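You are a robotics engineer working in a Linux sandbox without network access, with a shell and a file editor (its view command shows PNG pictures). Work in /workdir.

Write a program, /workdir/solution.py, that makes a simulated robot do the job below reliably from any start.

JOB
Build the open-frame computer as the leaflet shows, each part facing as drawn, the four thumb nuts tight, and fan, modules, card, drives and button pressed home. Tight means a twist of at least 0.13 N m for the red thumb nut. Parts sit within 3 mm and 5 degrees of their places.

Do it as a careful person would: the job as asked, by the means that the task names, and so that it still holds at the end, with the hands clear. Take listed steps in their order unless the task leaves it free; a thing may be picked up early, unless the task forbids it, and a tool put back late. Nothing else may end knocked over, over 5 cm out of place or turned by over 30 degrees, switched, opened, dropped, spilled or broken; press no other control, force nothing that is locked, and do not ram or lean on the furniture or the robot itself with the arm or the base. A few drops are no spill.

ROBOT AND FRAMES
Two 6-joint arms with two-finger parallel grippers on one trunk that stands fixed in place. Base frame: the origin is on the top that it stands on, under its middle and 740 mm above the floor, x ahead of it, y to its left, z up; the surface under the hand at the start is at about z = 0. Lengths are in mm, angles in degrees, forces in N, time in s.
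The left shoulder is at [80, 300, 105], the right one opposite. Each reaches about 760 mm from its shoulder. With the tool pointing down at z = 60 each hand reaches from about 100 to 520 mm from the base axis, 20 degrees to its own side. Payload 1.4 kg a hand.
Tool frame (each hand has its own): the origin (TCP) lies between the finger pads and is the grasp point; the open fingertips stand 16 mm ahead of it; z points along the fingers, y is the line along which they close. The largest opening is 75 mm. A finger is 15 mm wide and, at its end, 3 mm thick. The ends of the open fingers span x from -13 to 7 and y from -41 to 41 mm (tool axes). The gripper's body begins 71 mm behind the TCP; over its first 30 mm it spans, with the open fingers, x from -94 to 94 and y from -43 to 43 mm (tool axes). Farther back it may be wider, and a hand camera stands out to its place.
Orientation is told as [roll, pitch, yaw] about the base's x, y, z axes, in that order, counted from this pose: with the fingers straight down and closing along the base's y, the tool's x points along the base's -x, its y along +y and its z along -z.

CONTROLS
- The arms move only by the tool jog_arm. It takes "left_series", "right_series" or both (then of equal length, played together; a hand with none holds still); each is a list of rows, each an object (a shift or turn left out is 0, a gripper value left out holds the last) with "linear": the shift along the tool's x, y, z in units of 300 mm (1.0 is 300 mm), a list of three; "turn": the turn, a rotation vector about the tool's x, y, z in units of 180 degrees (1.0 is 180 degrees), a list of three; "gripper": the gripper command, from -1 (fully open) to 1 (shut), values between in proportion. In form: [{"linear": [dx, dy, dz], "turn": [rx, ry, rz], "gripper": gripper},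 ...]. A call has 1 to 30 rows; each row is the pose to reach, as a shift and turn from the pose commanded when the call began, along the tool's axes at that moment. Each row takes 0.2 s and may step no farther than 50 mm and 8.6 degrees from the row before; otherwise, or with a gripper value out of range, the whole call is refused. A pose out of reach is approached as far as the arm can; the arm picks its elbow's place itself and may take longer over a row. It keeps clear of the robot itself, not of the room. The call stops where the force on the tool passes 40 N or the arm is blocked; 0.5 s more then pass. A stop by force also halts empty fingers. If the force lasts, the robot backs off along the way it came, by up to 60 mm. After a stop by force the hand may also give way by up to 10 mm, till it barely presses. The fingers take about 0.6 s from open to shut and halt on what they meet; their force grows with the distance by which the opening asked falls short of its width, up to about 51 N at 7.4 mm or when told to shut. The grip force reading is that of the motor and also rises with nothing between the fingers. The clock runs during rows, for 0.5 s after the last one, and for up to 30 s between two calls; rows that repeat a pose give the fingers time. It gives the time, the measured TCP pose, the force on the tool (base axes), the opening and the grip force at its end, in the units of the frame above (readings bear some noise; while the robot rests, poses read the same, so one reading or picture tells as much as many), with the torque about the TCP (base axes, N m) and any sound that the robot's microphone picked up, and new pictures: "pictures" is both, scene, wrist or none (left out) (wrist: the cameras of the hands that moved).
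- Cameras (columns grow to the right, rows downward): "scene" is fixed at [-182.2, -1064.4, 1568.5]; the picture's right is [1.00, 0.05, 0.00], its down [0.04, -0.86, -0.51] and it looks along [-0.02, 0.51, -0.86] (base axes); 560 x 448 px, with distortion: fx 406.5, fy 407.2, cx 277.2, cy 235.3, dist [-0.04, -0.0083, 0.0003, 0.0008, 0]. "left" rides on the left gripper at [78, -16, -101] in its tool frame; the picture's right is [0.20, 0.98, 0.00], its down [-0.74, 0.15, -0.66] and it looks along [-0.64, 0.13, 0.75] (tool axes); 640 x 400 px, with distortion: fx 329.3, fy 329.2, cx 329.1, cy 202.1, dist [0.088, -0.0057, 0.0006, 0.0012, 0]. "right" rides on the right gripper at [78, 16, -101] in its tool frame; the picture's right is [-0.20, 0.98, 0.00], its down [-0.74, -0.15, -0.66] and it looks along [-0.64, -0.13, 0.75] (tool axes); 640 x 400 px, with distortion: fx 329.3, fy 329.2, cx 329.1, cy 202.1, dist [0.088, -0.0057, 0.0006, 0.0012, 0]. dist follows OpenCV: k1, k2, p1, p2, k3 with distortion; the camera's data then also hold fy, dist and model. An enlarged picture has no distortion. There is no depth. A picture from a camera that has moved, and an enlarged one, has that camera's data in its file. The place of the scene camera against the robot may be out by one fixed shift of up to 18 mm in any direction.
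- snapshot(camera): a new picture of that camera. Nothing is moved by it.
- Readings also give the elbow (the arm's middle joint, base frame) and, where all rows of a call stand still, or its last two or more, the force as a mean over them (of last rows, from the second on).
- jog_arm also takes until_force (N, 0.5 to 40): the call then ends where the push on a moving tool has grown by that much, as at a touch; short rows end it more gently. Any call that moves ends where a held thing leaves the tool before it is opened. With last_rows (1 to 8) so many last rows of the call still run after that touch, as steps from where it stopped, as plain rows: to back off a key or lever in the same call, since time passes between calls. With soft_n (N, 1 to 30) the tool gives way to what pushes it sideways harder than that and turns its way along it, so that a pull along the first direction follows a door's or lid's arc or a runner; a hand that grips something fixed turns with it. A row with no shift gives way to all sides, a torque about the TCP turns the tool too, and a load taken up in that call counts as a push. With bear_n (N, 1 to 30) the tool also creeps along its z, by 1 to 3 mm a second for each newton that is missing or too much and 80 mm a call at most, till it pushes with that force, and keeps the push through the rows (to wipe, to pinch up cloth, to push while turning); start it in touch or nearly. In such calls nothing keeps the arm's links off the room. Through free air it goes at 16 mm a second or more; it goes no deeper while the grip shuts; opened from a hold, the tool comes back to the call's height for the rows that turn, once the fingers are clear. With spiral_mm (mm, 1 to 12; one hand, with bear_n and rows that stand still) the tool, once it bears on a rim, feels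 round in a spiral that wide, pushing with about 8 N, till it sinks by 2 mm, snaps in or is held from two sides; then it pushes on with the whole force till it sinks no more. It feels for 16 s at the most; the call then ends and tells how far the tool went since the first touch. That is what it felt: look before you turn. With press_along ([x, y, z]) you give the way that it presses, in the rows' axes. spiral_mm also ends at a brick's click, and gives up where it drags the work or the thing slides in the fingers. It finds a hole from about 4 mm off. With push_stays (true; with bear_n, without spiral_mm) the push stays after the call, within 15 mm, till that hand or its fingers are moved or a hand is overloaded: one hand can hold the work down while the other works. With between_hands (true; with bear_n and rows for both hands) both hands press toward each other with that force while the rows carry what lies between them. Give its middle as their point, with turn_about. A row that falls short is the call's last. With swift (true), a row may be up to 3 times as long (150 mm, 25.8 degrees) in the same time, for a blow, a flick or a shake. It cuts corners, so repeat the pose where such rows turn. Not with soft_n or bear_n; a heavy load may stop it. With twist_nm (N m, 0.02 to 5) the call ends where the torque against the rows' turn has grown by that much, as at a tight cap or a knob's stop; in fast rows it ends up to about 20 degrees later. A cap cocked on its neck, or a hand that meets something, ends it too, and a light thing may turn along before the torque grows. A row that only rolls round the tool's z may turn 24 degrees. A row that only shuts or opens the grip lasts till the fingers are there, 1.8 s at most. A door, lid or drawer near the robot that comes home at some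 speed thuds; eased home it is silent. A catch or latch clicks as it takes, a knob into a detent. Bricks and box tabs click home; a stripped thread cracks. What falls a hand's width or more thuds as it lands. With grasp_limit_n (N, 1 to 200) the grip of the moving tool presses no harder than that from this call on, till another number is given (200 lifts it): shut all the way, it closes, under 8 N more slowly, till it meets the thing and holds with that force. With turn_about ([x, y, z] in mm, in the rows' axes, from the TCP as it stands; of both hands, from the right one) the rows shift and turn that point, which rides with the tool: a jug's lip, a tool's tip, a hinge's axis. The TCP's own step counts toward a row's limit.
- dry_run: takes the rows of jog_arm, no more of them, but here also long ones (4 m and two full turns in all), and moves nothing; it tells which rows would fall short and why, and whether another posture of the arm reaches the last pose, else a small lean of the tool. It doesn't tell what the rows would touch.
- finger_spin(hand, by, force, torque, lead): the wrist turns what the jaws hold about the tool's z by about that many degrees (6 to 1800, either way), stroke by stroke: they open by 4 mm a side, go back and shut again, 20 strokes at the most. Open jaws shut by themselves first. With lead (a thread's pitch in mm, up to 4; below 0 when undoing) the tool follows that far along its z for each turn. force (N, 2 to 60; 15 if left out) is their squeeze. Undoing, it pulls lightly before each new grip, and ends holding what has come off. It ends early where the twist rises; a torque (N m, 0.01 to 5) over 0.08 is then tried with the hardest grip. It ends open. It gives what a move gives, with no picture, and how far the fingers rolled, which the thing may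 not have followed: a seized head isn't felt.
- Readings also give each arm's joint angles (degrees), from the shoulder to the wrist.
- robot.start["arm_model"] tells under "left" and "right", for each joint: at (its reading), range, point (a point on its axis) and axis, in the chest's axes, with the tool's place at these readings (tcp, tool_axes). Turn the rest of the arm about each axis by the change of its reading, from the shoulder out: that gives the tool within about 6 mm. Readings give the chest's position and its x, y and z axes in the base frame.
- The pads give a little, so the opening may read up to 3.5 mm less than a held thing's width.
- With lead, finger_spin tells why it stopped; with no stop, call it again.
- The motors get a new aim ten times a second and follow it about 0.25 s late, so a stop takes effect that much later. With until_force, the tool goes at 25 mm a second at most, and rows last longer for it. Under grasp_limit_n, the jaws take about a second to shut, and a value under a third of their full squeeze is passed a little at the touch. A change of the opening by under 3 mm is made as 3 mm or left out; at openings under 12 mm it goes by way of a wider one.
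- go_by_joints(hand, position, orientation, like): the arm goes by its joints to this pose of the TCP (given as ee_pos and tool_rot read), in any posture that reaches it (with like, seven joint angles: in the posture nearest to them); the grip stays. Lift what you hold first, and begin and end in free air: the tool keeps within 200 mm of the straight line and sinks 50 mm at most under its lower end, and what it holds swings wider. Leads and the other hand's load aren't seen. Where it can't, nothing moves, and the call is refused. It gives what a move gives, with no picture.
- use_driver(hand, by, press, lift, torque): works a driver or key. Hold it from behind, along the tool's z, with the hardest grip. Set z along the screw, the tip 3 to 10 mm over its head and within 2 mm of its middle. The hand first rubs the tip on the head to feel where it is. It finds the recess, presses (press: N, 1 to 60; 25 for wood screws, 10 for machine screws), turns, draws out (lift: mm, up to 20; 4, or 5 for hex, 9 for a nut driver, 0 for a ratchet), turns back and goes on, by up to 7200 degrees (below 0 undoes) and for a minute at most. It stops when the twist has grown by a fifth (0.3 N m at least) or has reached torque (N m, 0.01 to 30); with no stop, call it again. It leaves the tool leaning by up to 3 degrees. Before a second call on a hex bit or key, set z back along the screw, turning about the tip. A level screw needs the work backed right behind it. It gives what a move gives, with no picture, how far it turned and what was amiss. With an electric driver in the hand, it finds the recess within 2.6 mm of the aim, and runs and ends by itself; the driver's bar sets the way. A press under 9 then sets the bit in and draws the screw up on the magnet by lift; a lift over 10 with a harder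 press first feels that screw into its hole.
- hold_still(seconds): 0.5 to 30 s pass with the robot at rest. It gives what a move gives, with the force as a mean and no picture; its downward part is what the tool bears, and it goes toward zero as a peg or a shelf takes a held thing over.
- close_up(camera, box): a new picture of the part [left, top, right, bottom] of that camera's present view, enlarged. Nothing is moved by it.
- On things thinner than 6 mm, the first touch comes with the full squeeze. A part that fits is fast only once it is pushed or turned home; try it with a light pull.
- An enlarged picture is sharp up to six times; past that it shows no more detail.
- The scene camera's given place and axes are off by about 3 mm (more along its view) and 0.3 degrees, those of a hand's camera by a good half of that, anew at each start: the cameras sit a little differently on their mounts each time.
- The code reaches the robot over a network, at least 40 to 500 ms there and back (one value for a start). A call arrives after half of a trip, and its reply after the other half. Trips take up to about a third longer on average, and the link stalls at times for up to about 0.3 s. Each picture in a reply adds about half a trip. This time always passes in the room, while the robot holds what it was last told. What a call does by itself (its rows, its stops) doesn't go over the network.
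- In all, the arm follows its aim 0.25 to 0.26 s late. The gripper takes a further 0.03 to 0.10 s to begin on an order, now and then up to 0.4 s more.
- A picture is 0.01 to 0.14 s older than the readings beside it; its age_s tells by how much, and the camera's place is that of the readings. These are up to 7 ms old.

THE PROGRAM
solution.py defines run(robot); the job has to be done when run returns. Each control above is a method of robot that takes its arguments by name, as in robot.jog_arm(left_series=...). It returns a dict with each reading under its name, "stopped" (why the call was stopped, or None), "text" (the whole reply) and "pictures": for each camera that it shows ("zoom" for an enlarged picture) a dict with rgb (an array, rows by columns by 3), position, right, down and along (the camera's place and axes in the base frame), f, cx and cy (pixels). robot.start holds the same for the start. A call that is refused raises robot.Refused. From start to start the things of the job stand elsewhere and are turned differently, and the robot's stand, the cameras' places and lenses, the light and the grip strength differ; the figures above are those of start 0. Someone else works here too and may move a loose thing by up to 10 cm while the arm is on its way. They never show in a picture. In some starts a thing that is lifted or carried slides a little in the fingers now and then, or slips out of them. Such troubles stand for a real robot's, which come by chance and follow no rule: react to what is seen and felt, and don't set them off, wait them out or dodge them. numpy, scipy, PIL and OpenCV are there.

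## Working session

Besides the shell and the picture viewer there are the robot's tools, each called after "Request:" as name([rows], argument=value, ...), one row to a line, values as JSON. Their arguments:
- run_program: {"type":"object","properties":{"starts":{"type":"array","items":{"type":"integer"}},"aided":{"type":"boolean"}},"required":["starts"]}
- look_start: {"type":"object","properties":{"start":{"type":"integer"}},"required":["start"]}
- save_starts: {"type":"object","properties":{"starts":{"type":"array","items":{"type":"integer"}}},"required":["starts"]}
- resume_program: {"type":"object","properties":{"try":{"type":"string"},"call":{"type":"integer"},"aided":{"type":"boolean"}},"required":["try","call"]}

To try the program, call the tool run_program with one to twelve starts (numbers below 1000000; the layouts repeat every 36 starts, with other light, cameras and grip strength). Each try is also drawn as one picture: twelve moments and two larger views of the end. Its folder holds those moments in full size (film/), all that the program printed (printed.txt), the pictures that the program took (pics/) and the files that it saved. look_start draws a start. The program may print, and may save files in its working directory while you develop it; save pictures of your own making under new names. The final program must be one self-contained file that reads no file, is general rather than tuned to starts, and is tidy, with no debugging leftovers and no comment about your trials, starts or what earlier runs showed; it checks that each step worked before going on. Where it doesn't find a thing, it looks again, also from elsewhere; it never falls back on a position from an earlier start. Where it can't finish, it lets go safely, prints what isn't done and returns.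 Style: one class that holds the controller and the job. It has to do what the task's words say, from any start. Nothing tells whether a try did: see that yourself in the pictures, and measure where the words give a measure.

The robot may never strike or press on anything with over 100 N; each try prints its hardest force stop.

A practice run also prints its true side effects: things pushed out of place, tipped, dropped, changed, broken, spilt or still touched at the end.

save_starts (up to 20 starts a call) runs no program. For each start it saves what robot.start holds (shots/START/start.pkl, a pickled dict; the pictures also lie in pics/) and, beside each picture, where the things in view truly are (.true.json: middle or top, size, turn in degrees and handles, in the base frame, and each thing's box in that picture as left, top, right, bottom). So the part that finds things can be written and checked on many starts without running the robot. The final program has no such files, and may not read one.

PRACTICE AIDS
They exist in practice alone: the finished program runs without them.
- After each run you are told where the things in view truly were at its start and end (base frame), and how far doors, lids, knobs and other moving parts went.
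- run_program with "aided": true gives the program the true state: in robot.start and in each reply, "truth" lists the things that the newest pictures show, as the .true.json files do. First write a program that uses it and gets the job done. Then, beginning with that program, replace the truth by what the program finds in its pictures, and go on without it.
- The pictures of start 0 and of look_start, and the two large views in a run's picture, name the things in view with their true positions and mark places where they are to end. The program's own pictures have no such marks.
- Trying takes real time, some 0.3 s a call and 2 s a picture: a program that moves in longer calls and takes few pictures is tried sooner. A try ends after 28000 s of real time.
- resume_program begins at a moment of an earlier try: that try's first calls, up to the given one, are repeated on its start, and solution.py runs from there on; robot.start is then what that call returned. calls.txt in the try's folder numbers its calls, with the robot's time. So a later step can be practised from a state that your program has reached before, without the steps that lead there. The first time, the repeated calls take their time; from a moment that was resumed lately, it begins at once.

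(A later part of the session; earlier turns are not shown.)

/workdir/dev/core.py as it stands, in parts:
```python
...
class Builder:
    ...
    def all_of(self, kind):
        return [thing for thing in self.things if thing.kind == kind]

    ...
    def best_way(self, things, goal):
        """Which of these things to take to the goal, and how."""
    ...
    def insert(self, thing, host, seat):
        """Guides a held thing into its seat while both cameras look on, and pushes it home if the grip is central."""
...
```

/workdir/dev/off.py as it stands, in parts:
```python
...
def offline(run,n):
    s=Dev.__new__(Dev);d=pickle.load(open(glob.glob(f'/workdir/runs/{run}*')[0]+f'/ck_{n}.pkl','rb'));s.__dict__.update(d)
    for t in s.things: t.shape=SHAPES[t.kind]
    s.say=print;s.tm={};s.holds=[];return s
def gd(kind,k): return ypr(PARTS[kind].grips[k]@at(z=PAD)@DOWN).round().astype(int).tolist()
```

```bash
cd /workdir && cat src/h_hand.py src/i_nuts.py
```

```text
    # ------------------------------------------------------------ taking and putting

    def by_size(self):
        return sorted((thing for thing in self.things if thing.kind != 'leaflet'), key=lambda thing: -thing.shape.radius)

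    def hosts(self):
        return [thing for thing in self.things if thing.kind in HOSTS and thing.placed]

    def inspect(self, arm, thing, wider=0., beside=()):
        """Looks closely at a thing. Returns whether it was made out."""
        middle = apply(self.where(thing), thing.shape.middle)
        return thing.kind in self.look(arm, [*beside, thing], middle, 2 * thing.shape.radius + 30 + wider, thing)

    def withdraw(self, arm, distance):
        """Backs the hand off along its fingers, even where its commanded pose isn't known."""
        if arm.synced:
            self.slide(arm, self.tool(arm) @ at(z=-distance), 8)
        else:
            rows = [dict(linear=[0, 0, -back / 300]) for back in np.linspace(4, distance + 5, 6).tolist()]
            self.call('jog_arm', **{arm.name + '_series': rows})
            arm.cmd, arm.parked = arm.read, False

    def straddle(self, arm, width):
        """Sets the fingertips down on the ledge round the chip's lid, which is too low to grip by sight alone.
        Returns whether the lid is between them."""
        self.set_fingers(arm, width + .9)
        if arm.width < width + 3:
            self.dip(arm, DOWN, 5.5)
            self.set_fingers(arm, width - 3.5)
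        return abs(arm.width - width) < 1.8

    def grasp(self, arm, thing, k, askew=None):
        """Shuts the fingers on a thing that rests somewhere or that the other hand holds."""
        part, giver = PARTS[thing.kind], thing.holder
        grip, width = part.grips[k], self.opening(thing, part.widths[k], thing.placed)
        beside = self.hosts() if thing.placed else []

        def tool(back):
            return self.where(thing) @ (grip if askew is None else askew) @ at(z=-back)

        need(self.travel(arm, self.solve(arm, tool(BACK)), width, [self.solve(arm, tool(-2))]), 'no way to it')
        self.set_fingers(arm, width)
        self.look(arm, self.by_size(), subject=thing)
        if not (self.inspect(arm, thing, 15, beside) or self.inspect(arm, thing, 90, beside)):
            if giver is None and not thing.placed:
                self.forget(thing)
            raise RuntimeError('it is not where it was seen')
        self.slide(arm, tool(20))
        self.inspect(arm, thing, 0, beside)
        self.settle(arm, EYE, tool(20), [2, 1.2, 4, 2, 2, 2])
        short = 2 * (thing.kind == 'chip')
        for _ in range(2):
            self.slide(arm, tool(short), 5)
            self.inspect(arm, thing, 0, beside)
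            self.settle(arm, EYE, tool(short), [1, .6 if short else 1, 1.5, 1.5, 3, 2])
            self.note('poised', arm, tool(short))
            if np.all(np.abs(between(self.tool(arm), tool(short))[:3]) < [3.5, 4, 4.5 - short]):
                if part.rescue[k] and not part.round:
                    self.dip(arm, DOWN, 3)
                if not short or self.straddle(arm, part.widths[k]):
                    self.set_fingers(arm, 0)
                break
        self.note('shut', arm, tool(0))
        if abs(arm.width - part.widths[k] + 1.2) > (1 if short else 3.5):
            self.set_fingers(arm, width)
            self.withdraw(arm, BACK)
            raise RuntimeError('the fingers missed it')
        pads = at(z=PAD)
        slip = between(pads, inv(self.tool(arm)) @ tool(0) @ pads) * [1, 0, not short, 0, 1, 0]
        T = nudge(pads, slip) @ inv(grip @ pads)
        A = adjoint(inv(T) @ pads)
        arm.held, arm.grip = thing, k
        self.restart(thing, T, A @ spread([1, .4, 1], [1, 2.5, 1]) @ A.T, arm)
        if giver is not None:
            giver.held = None
            self.set_fingers(giver, self.opening(thing, part.widths[giver.grip]))
            self.withdraw(giver, BACK)

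    def hangs(self, arm, stand, height):
        """Whether a stand has come up so far with the thing that was drawn out of it."""
        view = self.take(arm, stand.T[:3, 3], 2 * stand.shape.radius + 30)
        fits = [fit(view, stand.shape, inv(self.camera(arm)) @ at(z=z) @ stand.T, spread([3, 3, 1.5], [1 + z / 8, 1 + z / 8, 2]),
                    self.scene(view, stand), self.rng) for z in (0, height)]
        down, up = (0 if found is None else found.score * found.good for found in fits)
        self.note('hangs', arm, (down, up))
        return up > max(down - .1, .5)

    def pick(self, arm, thing, k):
        """Takes a thing up. A slab is set upright first, or the groove of its light stand jams on it."""
        part = PARTS[thing.kind]
        self.park(self.partner(arm))
        thing.origin = thing.T
        self.grasp(arm, thing, k, self.outset(thing)[1](int(arm.side < 0), k)[1])
        rest = self.where(thing)
        stands = [stand for stand in self.all_of(thing.kind + '_stand')
                  if part.snaps and rest[2, 2] > .9 and norm(stand.T[:3, 3] - rest[:3, 3]) < 40]
        for slant in (0, 4, -4):
            if stands:
                self.slide(arm, at(z=rest[2, 3]) @ level(rest) @ at(**{part.yields: slant}) @ inv(thing.T), 3, 0)
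            self.slide(arm, at(z=part.rise + 5) @ self.tool(arm), 6)
            self.inspect(arm, thing)
            if not any(self.hangs(arm, stand, self.where(thing)[2, 3] - rest[2, 3]) for stand in stands):
                break

    def hand_over(self, thing, arm, k):
        """Passes a held thing on to this arm."""
        giver = thing.holder
        T, cost = self.meeting(thing, *(k, giver.grip)[::arm.side])
        need(cost < np.inf, 'the hands cannot meet')
        q = self.solve(giver, T @ inv(thing.T))
        if self.clearance(giver, q, giver.width, self.obstacles(giver), self.load(giver))[0] < 25:
            self.park(arm)
        need(self.travel(giver, q), 'no way to the other hand')
        self.inspect(giver, thing)
        self.grasp(arm, thing, k)
        self.inspect(giver, thing)
        self.inspect(arm, thing)

    def release(self, arm):
        """Opens the fingers and backs off."""
        thing, arm.held = arm.held, None
        self.restart(thing, self.where(thing), spread(1, 1.5))
        self.set_fingers(arm, self.opening(thing, PARTS[thing.kind].widths[arm.grip], True))
        self.withdraw(arm, BACK)

    def facing(self, thing, goal):
        """The turn of the goal that suits the grip with which a thing is held."""
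        costs, crowded = self.station(thing, goal, True)
        hold = int(thing.holder.side < 0), thing.holder.grip
        need(costs[hold] < np.inf and crowded(*hold)[0] < np.inf, 'its place is out of reach with this grip')
        return crowded(*hold)[1]

    def put_down(self, thing, spot):
        arm, spot = thing.holder, spot @ self.facing(thing, spot)
        self.park(self.partner(arm))
        above = at(z=PARTS[thing.kind].rise + 10) @ spot @ inv(thing.T)
        need(self.travel(arm, self.solve(arm, above)), 'no way to the table')
        self.look(arm, self.by_size(), subject=thing)
        self.slide(arm, at(z=6) @ spot @ inv(thing.T), 5)
        self.dip(arm, thing.T, self.where(thing)[2, 3] - spot[2, 3] + 6)
        self.release(arm)
        self.restart(thing, level(thing.T), spread([2, 2, .3], [.15, .15, 3]))
        self.inspect(arm, thing, 15)

    def lay_down(self, arm):
        """Lowers what a hand holds onto a free place on the table and lets go."""
        thing, tool = arm.held, self.tool(arm)
        lie = pose(((tool if tool[2, 2] < -.6 else DOWN) @ thing.T)[:3, :3])
        hull = apply(lie, thing.shape.hull)
        lie[:3, 3] = -hull[:, 0].mean(), -hull[:, 1].mean(), -hull[:, 2].min()
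        room, tools = self.obstacles(arm), self.free_spots(thing, lie) @ lie @ inv(thing.T)
        costs = self.reach_cost(arm, tools, 40) + self.rng.uniform(0, 5, len(tools))
        (k,), cost = cheapest(costs, lambda k: self.crowding(arm, tools[k], arm.width + 8, room))
        need(cost < np.inf and self.travel(arm, self.solve(arm, at(z=40) @ tools[k])), 'there is no place to let go')
        self.slide(arm, tools[k], 5)
        self.release(arm)

    def move_aside(self, thing):
        """Lays a thing that has fallen awkwardly down elsewhere, if it can be taken at all. It is then sought anew."""
        costs, crowded = self.outset(thing)
        (side, k), cost = cheapest(costs, lambda *hold: crowded(*hold)[0])
        if cost < np.inf and thing.T[2, 2] < .7:
            self.pick(self.arms[side], thing, k)
            self.lay_down(self.arms[side])
        self.forget(thing)

    def bring(self, things, goal):
        """Takes one of these things in a grip with which it can be put at the goal."""
        for _ in range(3):
            way, thing = self.best_way(things, goal)
            self.note('way', way, thing)
            if way.cost == np.inf and thing.holder is None:
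                self.move_aside(thing)
            need(way.cost < np.inf, 'it is out of reach')
            self.current, self.holds, things = thing, way.holds, [thing]
            if thing.holder is None:
                self.pick(way.holds[0][0], thing, way.holds[0][1])
            for arm, k in way.holds[1:]:
                self.hand_over(thing, arm, k)
            if way.spot is None:
                return thing
            self.put_down(thing, way.spot)
        raise RuntimeError('no grip suits its place')

    # ------------------------------------------------------------ fitting parts

    def offset(self, thing, host, seat):
        """The step from a seat, turned as suits the thing, to the thing."""
        steps = [between(self.where(host) @ seat @ turn, self.where(thing)) for turn in PARTS[thing.kind].turns]
        return min(steps, key=lambda step: abs(step[5]))

    def press(self, arm, force, sideways=(0, 0, 0)):
        """Pushes a held thing down, and then also sideways, with a growing force, and eases off again."""
        start, q, point = arm.cmd, self.joints(arm), self.where(arm.held)[:3, 3]
        down, aside = force * self.thrust(arm, q, point), self.thrust(arm, q, point, sideways)
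        shares = [(min(step / (3 if np.any(sideways) else 6), 1), np.clip(step / 5 - .4, 0, 1)) for step in range(1, 13)]
        self.drive(arm, [np.clip(start + a * down + b * aside, LOW, HIGH) for a, b in shares] + [start] * 3)

    def insert(self, thing, host, seat):
        """Guides a held thing into its seat while both cameras look on, and pushes it home if the grip is central."""
        arm, part, partner = thing.holder, PARTS[thing.kind], self.partner(thing.holder)
        seat, size = seat @ self.facing(thing, self.where(host) @ seat), 2 * thing.shape.radius + 30
        allowed, mouth = [.45, .45, 1, 1.8, 1.8, 1e3 if part.round else .5 / thing.shape.radius / DEG], mouth_height(thing.kind, seat)

        def goal(height):
            return self.where(host) @ seat @ at(z=height)

        def height():
            return between(goal(0), self.where(thing))[2]

        def on_rim():
            return height() > mouth - .7

        def check(wider=0):
            point = goal(height() / 2 + mouth / 2)[:3, 3]
            return [self.look(eye, self.hosts() + [thing], point, size + wider, thing) for eye in eyes]

        def in_sight():
            """Whether the frame or the board is made out from afar and closely, and by a camera that knows the thing's place."""
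            wide, close = [self.look(eye, self.by_size(), subject=thing) for eye in eyes], check(30)
            linked = any(seen & HOSTS and (eye is arm or thing.kind in seen) for eye, seen in zip(eyes, map(set.union, wide, close)))
            return linked and set.union(*wide) & set.union(*close) & HOSTS

        def align():
            self.slide(arm, goal(mouth + 6) @ inv(thing.T), 5)
            for _ in range(4):
                check()
                above = height() - mouth
                if not 3 < above < 10:
                    self.dip(arm, thing.T, above - 6)
                if not self.settle(arm, thing.T, goal(mouth - 1) @ pose(p=bias), allowed, True, 4) and 3 < above < 10:
                    break

        def feel():
            """Touching the rim tells the depth at which the camera sees a small thing; then it is pushed toward the hole."""
            if part.round and self.reply[arm.name + '_force'][2] > 3:
                sight = self.where(thing)[:3, 3] - self.camera(arm)[:3, 3]
                shift = sight / max(-sight[2], norm(sight) / 2) * np.clip(height() - mouth - .3, 0, 2.5)
                thing.T = thing.T @ pose(p=shift @ self.where(thing)[:3, :3])
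            way = (goal(height()) - self.where(thing))[:3, 3] + self.rng.normal(0, [.2, .2, 0])
            self.press(arm, 3.5, 2.2 * way / norm(way))

        def stuck():
            return on_rim() or part.snaps and height() > part.rest + 6

        def lower():
            for _ in range(8 * (not on_rim())):
                before = height()
                if before > part.rest + 1:
                    self.slide(arm, goal(max(before - 12, part.rest - 3)) @ inv(thing.T), 4, 0)
                if height() > before - 2:
                    break

        def loosely_in():
            step = between(goal(part.rest), self.where(thing))
            return -3.5 - part.rest < step[2] < min(3, (mouth - part.rest) / 2.2) and norm(step[:2]) < 2.5

        self.park(partner)
        need(self.travel(arm, self.solve(arm, goal(mouth + 18) @ inv(thing.T))), 'no way to its place')
        self.snapped, self.aim = False, (thing, goal)
        central, bias = norm(apply(inv(thing.T), (0, 0, PAD))[:2]) < 13, np.zeros(3)
        for attempt in range(5):
            if not arm.synced:
                self.sync(arm)
            if attempt in (0, 2):
                eyes = [arm] + [partner] * self.watch(partner, goal(mouth + 5)[:3, 3], thing, spread(allowed[:3], allowed[3:]))
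            if not in_sight():
                self.slide(arm, at(z=50) @ self.tool(arm))
                self.follow_frame()
                raise RuntimeError('the frame is not where it was seen')
            align()
            self.note('settled', arm)
            self.dip(arm, thing.T, height() - mouth + 8)
            check()
            self.note('dipped', arm)
            missed = between(goal(height()), self.where(thing))[:3]
            lower()
            for _ in range(2):
                if stuck():
                    feel()
                    check()
                    self.note('felt', arm)
                    lower()
            if stuck():
                bias = np.clip(bias - np.clip(.3 * missed, -.6, .6), -1.5, 1.5)
                continue
            for force in (part.push, part.push + 5)[:1 + part.snaps] if central or not part.snaps else [5]:
                if arm.synced and not self.snapped:
                    self.press(arm, force)
            check()
            self.note('down', arm)
            if self.snapped and not on_rim() or loosely_in() and (attempt > 0 or not (central and part.snaps)):
                self.release(arm)
                thing.placed = True
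                check(20)
                self.note('released', arm)
                return
        self.slide(arm, goal(mouth + 18) @ inv(thing.T), 5)
        raise RuntimeError('it does not go in')

    def press_home(self, thing):
        """Takes a thing that lies loose in its seat by the middle and pushes it home. Returns whether it is made out."""
        part = PARTS[thing.kind]
        costs, crowded = self.station(thing, thing.T, True)
        (side, k), cost = cheapest(costs + 10 * part.costs, lambda *hold: crowded(*hold)[0])
        need(cost < np.inf, 'it cannot be pressed home')
        arm = self.arms[side]
        thing.T = thing.T @ crowded(side, k)[1]
        self.park(self.partner(arm))
        self.grasp(arm, thing, k)
        self.note('regrip', arm)
        self.dip(arm, thing.T, 3)
        self.press(arm, part.push + 3)
        self.release(arm)
        return self.inspect(arm, thing, 20, self.hosts())

    # ------------------------------------------------------------ turning nuts

    def stroke(self, arm, nut, seat):
        """The best way for an arm to turn a nut on its seat: its worth, and the tool poses of a stroke in the seat's frame."""
        room, best = self.obstacles(arm, [(nut, None)], parked=True), (0, None)
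        for lean in (0, 10, -10, 20, -20, 30, -30, 35, -35, 40, -40):
            step = 6 * (1 - abs(lean) / 200)
            if best[0] < LONGEST_STROKE / 6 * step:
                tools = np.array([T for T, _, _ in grips(18, range(720, 0, -6), [(0, 0, 14.5)], [lean])])
                q = self.solve(arm, seat @ tools[:60])
                free = np.minimum(self.slack(arm, q), self.slack(arm, self.solve(arm, at(z=25) @ seat @ tools[:60]))) > 4
                free[free] = self.clearance(arm, q[free], NUT_OPENING, room, wary=True) > .5
                for usable, run in itertools.groupby(range(120), lambda k: free[k % 60]):
                    run = list(run)
                    spare = max(len(run) - LONGEST_STROKE // 6, 0) // 2
                    run = run[spare:len(run) - spare]
                    if usable and step * len(run) > best[0]:
                        best = step * len(run), tools[run]
        return best

    def sweep(self, arm, tools, push=0., **options):
        """Takes the tool through poses, one a row, pushing down."""
        q = self.solve(arm, tools)
        directions = np.clip(np.diff(q, axis=0, prepend=[self.joints(arm)]) / .1, -1, 1)
        commands = [self.command(arm, goal, direction) + push * self.thrust(arm, goal, T[:3, 3])
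                    for goal, direction, T in zip(q, directions, tools)]
        return self.drive(arm, np.clip(commands + commands[-1:], LOW, HIGH), swift=True, **options)

    def tighten(self, nut, host, seat):
        """Turns a nut down, stroke by stroke, till it is tight."""
        ways = [(self.stroke(arm, nut, self.where(host) @ seat), arm) for arm in self.arms]
        (worth, tools), arm = max(ways, key=lambda way: way[0][0])
        need(worth > 24, 'there is no room to turn it')

        def height():
            return between(self.where(host) @ seat, nut.T)[2]

        def axis():
            return self.where(host) @ seat @ at(z=max(height(), 0))

        def check():
            self.cov[nut.states, nut.states] += spread([.1, .1, 1], .1)
            self.look(arm, self.hosts() + [nut], axis()[:3, 3], 80, nut)
            self.note('turned', arm)

        def twist():
            self.sweep(arm, axis() @ tools[:1])
            self.set_fingers(arm, 0, grasp_limit_n=38)
            done = 0
            for stop in range(4, min(13, len(tools)) * (height() < 2.2), 2):
                rows, done = tools[done + 1:stop + 1], stop
                if not self.sweep(arm, axis() @ rows, 2):
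                    break
                if self.reply[arm.name + '_ft_torque'][2] > TIGHT:
                    return True
            self.sweep(arm, axis() @ tools[done:][::-2][::-1], 2)
            nut.T = nut.T @ at(z=-PITCH * (len(tools) - 1) / 60)
            return False

        self.park(self.partner(arm))
        arm.synced = False
        for count in range(int(5400 / worth)):
            if arm.synced:
                self.sweep(arm, axis() @ tools[::2][::-1])
            else:
                need(self.travel(arm, self.solve(arm, at(z=25) @ axis() @ tools[0]), NUT_OPENING), 'no way to it')
                self.set_fingers(arm, NUT_OPENING)
                check()
                self.slide(arm, axis() @ tools[0], 5)
            if count % 3 == 0:
                check()
            tight = twist()
            self.set_fingers(arm, NUT_OPENING, grasp_limit_n=200)
            if tight or not arm.synced:
                check()
                self.withdraw(arm, 25)
            if tight:
                return
        self.withdraw(arm, 25)
        raise RuntimeError('it does not get tight')
```

```bash
cd /workdir && cat src/j_job.py src/z_dev.py dev/off.py
```

```text
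    # ------------------------------------------------------------ the job

    def secure(self, thing, host, seat):
        """Makes a thing fast that has been put into its seat, and checks that it sits right."""
        part = PARTS[thing.kind]

        def sits():
            step = self.offset(thing, host, seat)
            rise = step[2] - part.rest + (thing.kind == 'chip') * 19 * norm(step[3:5])
            slant = 9 if part.round or part.snaps else 4
            return norm(step[:2]) < 3 and step[2] > -3.5 and rise < 2 and norm(step[3:5]) < slant * DEG

        thing.placed = self.snapped or sits()
        for _ in range(2):
            arm = None if thing.placed else self.overlook(thing.T[:3, 3], 150)
            if arm is not None:
                turn = at(yaw=self.offset(thing, host, seat)[5] / -DEG)
                self.look(arm, self.hosts())
                self.restart(thing, pose(level(thing.T @ turn)[:3, :3], apply(host.T @ seat, (0, 0, part.rest))), spread(1, 1.5))
                thing.placed = self.inspect(arm, thing, 30, self.hosts()) and sits()
        need(thing.placed, 'it does not sit right')
        if thing.kind == 'nut':
            self.tighten(thing, host, seat)
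        elif part.snaps and not self.snapped:
            plainly_home = self.press_home(thing) and part.rest > 4 and norm(self.offset(thing, host, seat)[:3]) < 1
            thing.placed = self.snapped or plainly_home
            need(thing.placed, 'it does not snap in')

    def recover(self):
        """Frees the hands after a mishap, and sets the planner against the grips that led to it."""
        for arm, k in self.holds:
            grips = PARTS[self.current.kind].grips
            alike = np.exp(-norm(grips[:, :3, 3] - grips[k, :3, 3]) / 20 - norm((grips - grips[k])[:, :3, :3].reshape(-1, 9)))
            self.current.shunned = self.current.shunned + 2 * np.outer([arm.side > 0, arm.side < 0], alike)
        self.holds = []
        for arm in self.arms:
            self.cov += self.upset(None, arm) / 2
            if arm.held is not None and arm.held.placed:
                self.release(arm)
            elif arm.held is None and not arm.parked:
                self.set_fingers(arm, arm.width + 4 * (arm.width > 3), grasp_limit_n=200)
                self.withdraw(arm, 25)

    def install(self, kind, host_kind, seat):
        """One step of the leaflet, begun anew whenever something goes wrong. Returns what is amiss, or None."""
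        self.current, self.holds, troubles = None, [], []
        while len(troubles) < 20 and troubles.count('it cannot be found') < 3:
            self.leeway = max(LEEWAY - 3 * sum('reach' in trouble or 'room' in trouble for trouble in troubles), 1)
            try:
                if troubles:
                    self.recover()
                self.search([kind, host_kind])
                self.allow_sliding()
                host, loose = self.all_of(host_kind), [thing for thing in self.all_of(kind) if not thing.placed]
                if self.current is None or not self.current.placed:
                    need(host and loose, 'it cannot be found')
                    held = [thing for thing in loose if thing.holder is not None]
                    self.insert(self.bring(held or loose, host[0].T @ seat), host[0], seat)
                self.secure(self.current, host[0], seat)
                return None
            except (RuntimeError, ValueError) as trouble:
                troubles.append(str(trouble))
                print(f'{kind}: {trouble}')
        return troubles[-1]

    def finish(self):
        """Puts back what a hand still holds, or else lays it on the table, and takes the hands clear."""
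        for arm, attempt in itertools.product(self.arms, range(4)):
            try:
                if arm.held is not None and arm.held.placed:
                    self.release(arm)
                elif arm.held is not None and attempt == 0:
                    self.put_down(arm.held, arm.held.origin)
                elif arm.held is not None:
                    self.lay_down(arm)
                self.park(arm)
                if not arm.parked:
                    self.withdraw(arm, 25)
            except (RuntimeError, ValueError) as trouble:
                print(f'{arm.name} hand: {trouble}')

    def build(self):
        self.begin()
        for number, (kind, host_kind, seat) in enumerate(STEPS):
            amiss = self.install(kind, host_kind, seat)
            if amiss is not None:
                print(f'Stopped at the {kind}: {amiss}. Not done:', ', '.join(step[0] for step in STEPS[number:]))
                break
        else:
            print('The computer is built.')
        self.finish()
    def note(self, *a):
        pass
import sys;sys.path.insert(0,'/workdir/dev')
from harness import *
import glob
def offline(run,n):
    s=Dev.__new__(Dev);d=pickle.load(open(glob.glob(f'/workdir/runs/{run}*')[0]+f'/ck_{n}.pkl','rb'));s.__dict__.update(d)
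    for t in s.things: t.shape=SHAPES[t.kind]
    s.say=print;s.tm={};s.holds=[];return s
def gd(kind,k): return ypr(PARTS[kind].grips[k]@at(z=PAD)@DOWN).round().astype(int).tolist()
```

```bash
cd /workdir && cat > /tmp/t1.py <<'E'
import sys;sys.path.insert(0,'/workdir/dev')
from off import *
for run,n,step in (('051_start85',1006,10),('048_start87',515,3)):
    s=offline(run,n)
    kind,hk,seat=STEPS[step]
    loose=[t for t in s.all_of(kind) if not t.placed]
    print(run,kind,[t.T[:3,3].round() for t in loose])
    for lee in (8,5,2):
        s.leeway=lee
        way,th=s.best_way(loose,s.all_of(hk)[0].T@seat)
        print(lee,way.cost,[(a.name,gd(kind,k)) for a,k in getattr(way,'holds',[])],getattr(way,'spot',None) is not None)
E
python /tmp/t1.py; cat src/f_find.py
```

```text
051_start85 nut [array([  67., -174.,    0.])]
8 4.228258830544412 [('left', [0, 0, 16, -165, -40, 0])] False
5 3.925479593767372 [('left', [0, 0, 16, -165, -40, 0])] False
2 3.925479593767372 [('left', [0, 0, 16, -165, -40, 0])] False
048_start87 spacer [array([70., 10.,  0.])]
8 inf [('left', [0, 0, 14, 0, -60, 0])] False
5 7.633340426197108 [('left', [0, 0, 12, 90, 30, 0])] False
2 6.830537631137281 [('right', [0, 0, 13, -105, -40, 0])] False

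    # ------------------------------------------------------------ finding the parts

    def missing(self):
        return list(KIT - Counter(thing.kind for thing in self.things))

    def read_colours(self, view):
        """Judges the view's colours against the table's. Returns whether the table's colour is known."""
        arm, camera, (height, width) = view.arm, self.camera(view.arm), view.valid.shape
        v, u = np.mgrid[1:height:3, 1:width:3]
        sight = rays(view, np.c_[u.ravel(), v.ravel()])
        down = sight @ camera[:3, :3].T
        masks = (cast(self.scene(view)[:2], sight, view.up)[1] >= 0,
                 on_table(camera[:3, 3] - down * camera[2, 3] / np.minimum(down[:, 2:], -1e-3)))
        hands, table = (cv2.resize(cv2.dilate(mask.reshape(u.shape).astype(np.uint8), np.ones((3, 3))), (width, height)) > 0
                        for mask in masks)
        view.open = view.valid & ~hands
        view.unexplained = view.open & table
        tones = np.log(cv2.GaussianBlur(view.rgb.astype(np.float32), (0, 0), .6) + 10) @ OPPONENT.T.astype(np.float32)
        wood = tones[view.unexplained & (tones[..., 1] > .12) & (tones[..., 2] > .2)]
        if len(wood) > 5000:
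            arm.woods.append(np.median(wood, 0))
        if arm.woods:
            view.maps = colour_maps(tones - np.median(arm.woods[-1:] * (len(arm.woods) // 2) + arm.woods, 0))
        return bool(arm.woods)

    def examine(self, view, sighting, place, turn=EYE):
        """Fits the edges of a part that has been spotted. The fit's merit is 0 unless it is convincing."""
        sought, T, back = sighting.sought, sighting.T, inv(self.camera(view.arm))
        model, W = SHAPES[sought.kind], T @ place @ turn
        flat = pose(T[:3, :3], W[:3, 3])
        H, eye, A = self.sensitivity(view.arm, flat), inv(back @ flat)[:3, 3], adjoint(inv(W) @ flat)
        doubt, tilt = np.sqrt(np.diag(H @ self.cov @ H.T)), np.array(TILT.get(sought.kind, (.15, .15))) + 4 * sighting.raised
        shifts = np.eye(3) * (.05 * model.radius + 1.5) ** 2 + np.outer(eye, eye) * (doubt[2] / norm(eye) + .04 * sighting.raised) ** 2
        cov = A @ block_diag(shifts, np.diag((np.r_[tilt + .4, 5] * DEG + doubt[3:]) ** 2)) @ A.T
        others = self.scene(view)[:2] + [(one, back @ T @ there) for one, there in sought.members if there is not place]
        found = fit(view, model, back @ W, cov, others, self.rng)
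        self.note('spotted', view, (sought.kind, sighting.agreement, found, W))
        merit = 0 if found is None or found.count < 15 else found.score * sighting.agreement
        if merit < CONVINCING or not found.good or found.score < .42:
            self.hints += [Record(kind=sought.kind, merit=merit, point=W[:3, 3])] * bool(merit > .7 * CONVINCING)
            return Record(merit=0.)
        found.merit, found.cov = merit, cov
        found.freedom = A @ spread([40, 40, .4 + 20 * sighting.raised], [*tilt * (1 + sighting.raised), 15]) @ A.T
        return found

    def recognise(self, view, sighting, place):
        """Takes a spotted part whose edges fit for a known thing or a new one. Returns the thing, or None."""
        arm, kind, W, stand = view.arm, sighting.sought.kind, sighting.T @ place, sighting.sought.stand
        turns = PARTS[kind].turns if kind in PARTS else [EYE]
        known = min((thing for thing in self.all_of(kind) if thing.holder is None and not any(thing is one for one in view.matched)),
                    key=lambda thing: norm(thing.T[:3, 3] - W[:3, 3]), default=None)
        turn = EYE if known is None or W[2, 2] < .7 else min(turns, key=lambda turn: norm(between(known.T, W @ turn)[3:]))
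        found = self.examine(view, sighting, place, turn)
        if not found.merit:
            return None
        if known is not None:
            prior, H = self.expect(arm, known)
            step, room = between(prior, found.M), H @ self.cov @ H.T + inv(found.info + inv(found.cov)) + spread(.7, .5)
            step[5] *= len(turns) < 5
            if step @ inv(room) @ step > 35:
                if norm(step[:3]) < 18 + .1 * known.shape.radius and norm(step[3:]) < 12 * DEG:
                    self.cov += self.upset(None if known.placed else known, arm)
                else:
                    known = None
        if known is None:
            known = self.add_thing(kind, W @ turn, found.freedom)
        self.learn(view, known, found)
        known.merit, known.stand = min(known.merit + found.merit, 1.2), stand and (stand, place)
        return known

    def explain(self, view, camera, members):
        """Keeps the search off the part of a view that these shapes fill."""
        hull = np.concatenate([apply(inv(camera) @ T, model.hull) for model, T in members])
        if hull[:, 2].max() > 20:
            outline = cv2.convexHull(project(view, hull[hull[:, 2] > 20]).astype(np.int32))
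            view.unexplained &= cv2.fillConvexPoly(np.zeros(view.open.shape, np.uint8), outline, 1) == 0

    def discover(self, view, patterns, patience=2, known=()):
        """Finds things in a wide view by their colours, apart from those that are known."""
        if not self.read_colours(view):
            return
        view.matched = []
        for thing in known:
            self.explain(view, self.camera(view.arm), [(thing.shape, thing.T)])
        for kind in dict.fromkeys(sought.kind for sought in patterns):
            camera, found, failed = self.camera(view.arm), [], []
            sightings = [one for sought in patterns if sought.kind == kind for one in spot(view, camera, sought, self.rng)]
            for sighting in sorted(sightings, key=lambda one: -one.agreement):
                sought, T, count = sighting.sought, sighting.T, len(view.matched)
                steps = [between(T, other) for other, tried in failed if tried is sought]
                if sighting.agreement < .45 or len(failed) >= patience:
                    break
                if (any(norm(between(T, other)[:3]) < 1.2 * sought.radius for other, _ in found)
                        or any(norm(step[:3]) < .15 * sought.radius and (abs(step[5]) < .3 or sought.radius < 25) for step in steps)):
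                    continue
                for place in sought.places:
                    sighting.T = level(self.camera(view.arm) @ inv(camera) @ T)
                    view.matched += filter(None, [self.recognise(view, sighting, place)])
                (found if len(view.matched) > count else failed).append((T, sought))
                if len(view.matched) > count:
                    self.explain(view, camera, [(model, T @ place) for model, place in sought.members])
            self.weed(view, kind)

    def seek(self, view, kind, patterns):
        """Looks for a part that has gone astray, however and on whatever it has come to rest."""
        def vacant(sighting):
            return [place for place in sighting.sought.places
                    if all(norm((sighting.T @ place - self.where(thing))[:3, 3]) > 13 for thing in view.matched)]

        if not self.read_colours(view):
            return
        camera, view.matched = self.camera(view.arm), self.all_of(kind)
        for thing in view.matched:
            self.explain(view, camera, [(thing.shape, self.where(thing))])
        sightings = [one for sought in patterns + FALLEN if sought.kind == kind for raised in (False, True)[:1 + (not sought.stand)]
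                     for one in spot(view, camera, sought, self.rng, raised)[:3] if one.agreement > .4 and vacant(one)]
        fits = [self.examine(view, one, vacant(one)[0]) for one in sightings]
        if any(fitted.merit for fitted in fits):
            best, fitted = max(zip(sightings, fits), key=lambda pair: pair[1].merit * (1 - .15 * pair[0].raised))
            best.T = camera @ fitted.M @ inv(best.sought.places[0]) if best.raised else best.T
            found = list(filter(None, [self.recognise(view, best, place) for place in vacant(best)]))
            if found and not self.confirm(found[0]):
                self.things = [thing for thing in self.things if not any(thing is one for one in found)]
            view.matched = self.all_of(kind)
            self.weed(view, kind)

    def confirm(self, thing):
        """Looks at a thing from elsewhere. Returns whether it is made out."""
        for _ in range(2):
            arm = self.overlook(apply(thing.T, thing.shape.middle), 150 + thing.shape.radius)
            if arm is not None:
                self.look(arm, self.by_size())
                if self.inspect(arm, thing, 30):
                    return True
        return False

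    def weed(self, view, kind):
        """Drops the least convincing things of a kind where they overlap or are too many."""
        for thing in self.all_of(kind):
            X = apply(inv(self.camera(view.arm)) @ self.where(thing), thing.shape.hull)
            if not any(thing is one for one in view.matched) and X[:, 2].min() > 20 and lookup(view.open, project(view, X)).mean() > .9:
                thing.merit *= .6
        kept = []
        for thing in sorted(self.all_of(kind), key=lambda one: -one.merit - 9 * (one.holder is not None or one.placed and kind != 'frame')):
            if len(kept) < KIT[kind] and all(norm(self.where(thing)[:3, 3] - self.where(one)[:3, 3]) > 13 for one in kept):
                kept.append(thing)
            else:
                self.things = [one for one in self.things if one is not thing]

    def add_stands(self):
        """Puts a stand under each part that has lately been seen to rest on one."""
        for thing in [thing for thing in self.things if thing.stand]:
            (kind, place), thing.stand = thing.stand, None
            self.things = [other for other in self.things if other.kind != kind]
            self.add_thing(kind, level(thing.T @ inv(place)), spread([3, 3, .3], [.15, .15, 2]))

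    def chart(self, view):
        """Adds to a map of the table where a view shows paper and where wood."""
        X = apply(inv(self.camera(view.arm)), CHART)
        paper = view.open * (view.maps[list(TONES).index('white')] - view.maps[0])
        self.paper += lookup(paper, project(view, X)) * (X[..., 2] > 20)

    def add_leaflet(self):
        """Puts the leaflet, which only stands in the way, where the map shows paper along its foot and wood round it."""
        foot = np.arange(-200, 201, 10) - 96j
        probes = np.r_[foot + 8j, foot + 24j, foot - 10j, [side * x - 85j for side in (-1, 1) for x in range(218, 260, 4)]]
        signs, best = np.where(np.arange(len(probes)) < 2 * len(foot), 1, -1), np.array([580., 0, -90])

        def fittest(guesses):
            points = (guesses[:, :2] @ [1, 1j])[:, None] + np.exp(1j * guesses[:, 2:] * DEG) * probes
            return guesses[(lookup(np.tanh(self.paper), np.stack([points.real, points.imag + 900], -1) / 5) @ signs).argmax()]

        for reach in ([130, 600, 40], [15, 60, 5]):
            best = fittest(np.array([fittest(best + self.rng.uniform(-1, 1, (2000, 3)) * reach) for _ in range(20)]))
        self.add_thing('leaflet', at(*best[:2], 0, best[2]), spread(0, 0))

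    def survey(self, arm, roll, phase=0.):
        """Sweeps the camera over the arm's half of the table and yields its views."""
        for swing in (np.arange(-100, 101, 28.5) + phase) * arm.side * np.sign(roll):
            T = arm.home @ at(yaw=swing) @ at(285 - 45 * (abs(swing) > 60), 0, 75, 0, -16) @ at(yaw=roll * arm.side) @ DOWN
            if self.travel(arm, self.solve(arm, T)):
                yield self.take(arm)

    def overlook(self, point, height=230):
        """Takes a camera to some place from which it looks down on a point. Returns its arm, or None."""
        for arm in sorted(self.free_arms(), key=lambda arm: norm(arm.home[:3, 3] - point) * self.rng.uniform(1, 1.3)):
            q, distance, sight = self.vantages(arm, point)
            room, costs = self.obstacles(arm), np.abs(distance - height) / 60 + 3 * sight[:, 2] + self.rng.random(len(q))
            for k in np.argsort(costs)[:30]:
                if self.frames(arm, q[k])[6, 2, 3] > height / 2 + 15 and self.clearance(arm, q[k], arm.width, room)[0] > 28:
                    if self.travel(arm, q[k]):
                        return arm
                    break

    def search(self, kinds):
        """Looks again till all things of these kinds are known: where one was last seen, where something like one has
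        shown, and everywhere."""
        def wanted():
            return [kind for kind in self.missing() if kind in kinds]

        def glance(point):
            arm = self.overlook(point)
            return [] if arm is None else [self.take(arm)]

        def hinted():
            for _ in range(3):
                hints = [hint for hint in self.hints if hint.kind in wanted()
                         and all(norm(self.where(thing)[:3, 3] - hint.point) > 25 for thing in self.all_of(hint.kind))]
                if hints:
                    point = max(hints, key=lambda hint: hint.merit).point
                    yield from glance(point)
                    self.hints = [hint for hint in self.hints if norm(hint.point - point) > 40]

        def views():
            for spread_out in (0, 0, 50, 80, 80, 120, 120) if self.last_seen is not None else ():
                yield from glance(np.r_[self.last_seen[:2, 3] + self.rng.normal(0, spread_out, 2), 10])
            yield from hinted()
            for arm, roll in itertools.product(self.free_arms(), (-50, 20, 95)):
                self.park(self.partner(arm))
                yield from self.survey(arm, roll, self.rng.uniform(-14, 14))
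            yield from hinted()

        patterns = [sought for sought in DELIVERED + LEFT_OVER
                    if sum(thing.placed for thing in self.all_of(sought.kind)) + len(sought.places) <= KIT[sought.kind]]
        for view in views() if wanted() else ():
            if self.last_seen is None:
                self.discover(view, patterns)
            else:
                self.seek(view, wanted()[0], patterns)
            if not wanted():
                break
        self.hints = []
        self.add_stands()

    def follow_frame(self):
        """Finds the frame again after it has been moved, and takes all that is on it along."""
        frame = self.all_of('frame')[0]
        old, load = frame.T, [thing for thing in self.things if thing.placed and thing is not frame]
        sought = pattern('frame', 'black', [at(z=PLATE_Z)], None, [(thing.shape, inv(level(old)) @ thing.T) for thing in load])
        self.things = [thing for thing in self.things if not thing.placed]
        for spread_out in (0, 30, 60, 60, 90, 90):
            arm = None if self.all_of('frame') else self.overlook(old[:3, 3] + self.rng.normal(0, [spread_out, spread_out, 0]))
            if arm is not None:
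                self.discover(self.take(arm), [sought], 4)
        found = self.all_of('frame')
        for thing in load if found else ():
            self.restart(thing, found[0].T @ inv(old) @ thing.T, spread(1, .5))
        self.things += load + [frame] * (not found)

    def free_arms(self):
        return [arm for arm in self.arms if arm.held is None]

    def draw_map(self, views):
        """Goes through the views twice: first for the frame and the board, which cannot be mistaken for anything else
        while the arms' errors are still unknown, and then for the rest."""
        for first in (True, False):
            known = list(self.things)
            for view in (Record(**dict(vars(kept), blurred={})) for kept in views):
                self.note_reading(view.arm, chain(view.arm.home, view.read)[6])
                view.arm.cmd = view.cmd
                self.discover(view, [sought for sought in DELIVERED if (sought.kind in HOSTS) == first], 2, known)
                if view.arm.woods and not first:
                    self.chart(view)
        self.add_leaflet()

    def begin(self):
        for arm in self.arms:
            self.sync(arm)
            self.calibrate_mount(arm)
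            self.slide(arm, at(-50, 0, 45) @ self.tool(arm), 15)
            self.set_fingers(arm, 0)
            self.park(arm)
        views = []
        for arm in self.arms:
            views += [*self.survey(arm, -85), *self.survey(arm, 85)]
            self.park(arm)
        self.draw_map(views + [self.take(arm) for arm in self.arms])
        self.search(KIT)
```

```bash
cd /workdir && cp dev/stub.py solution.py && cat solution.py
```

```text
import sys; sys.path.insert(0,'/workdir/dev')
from harness import *
def run(robot): Dev(robot).job()
```

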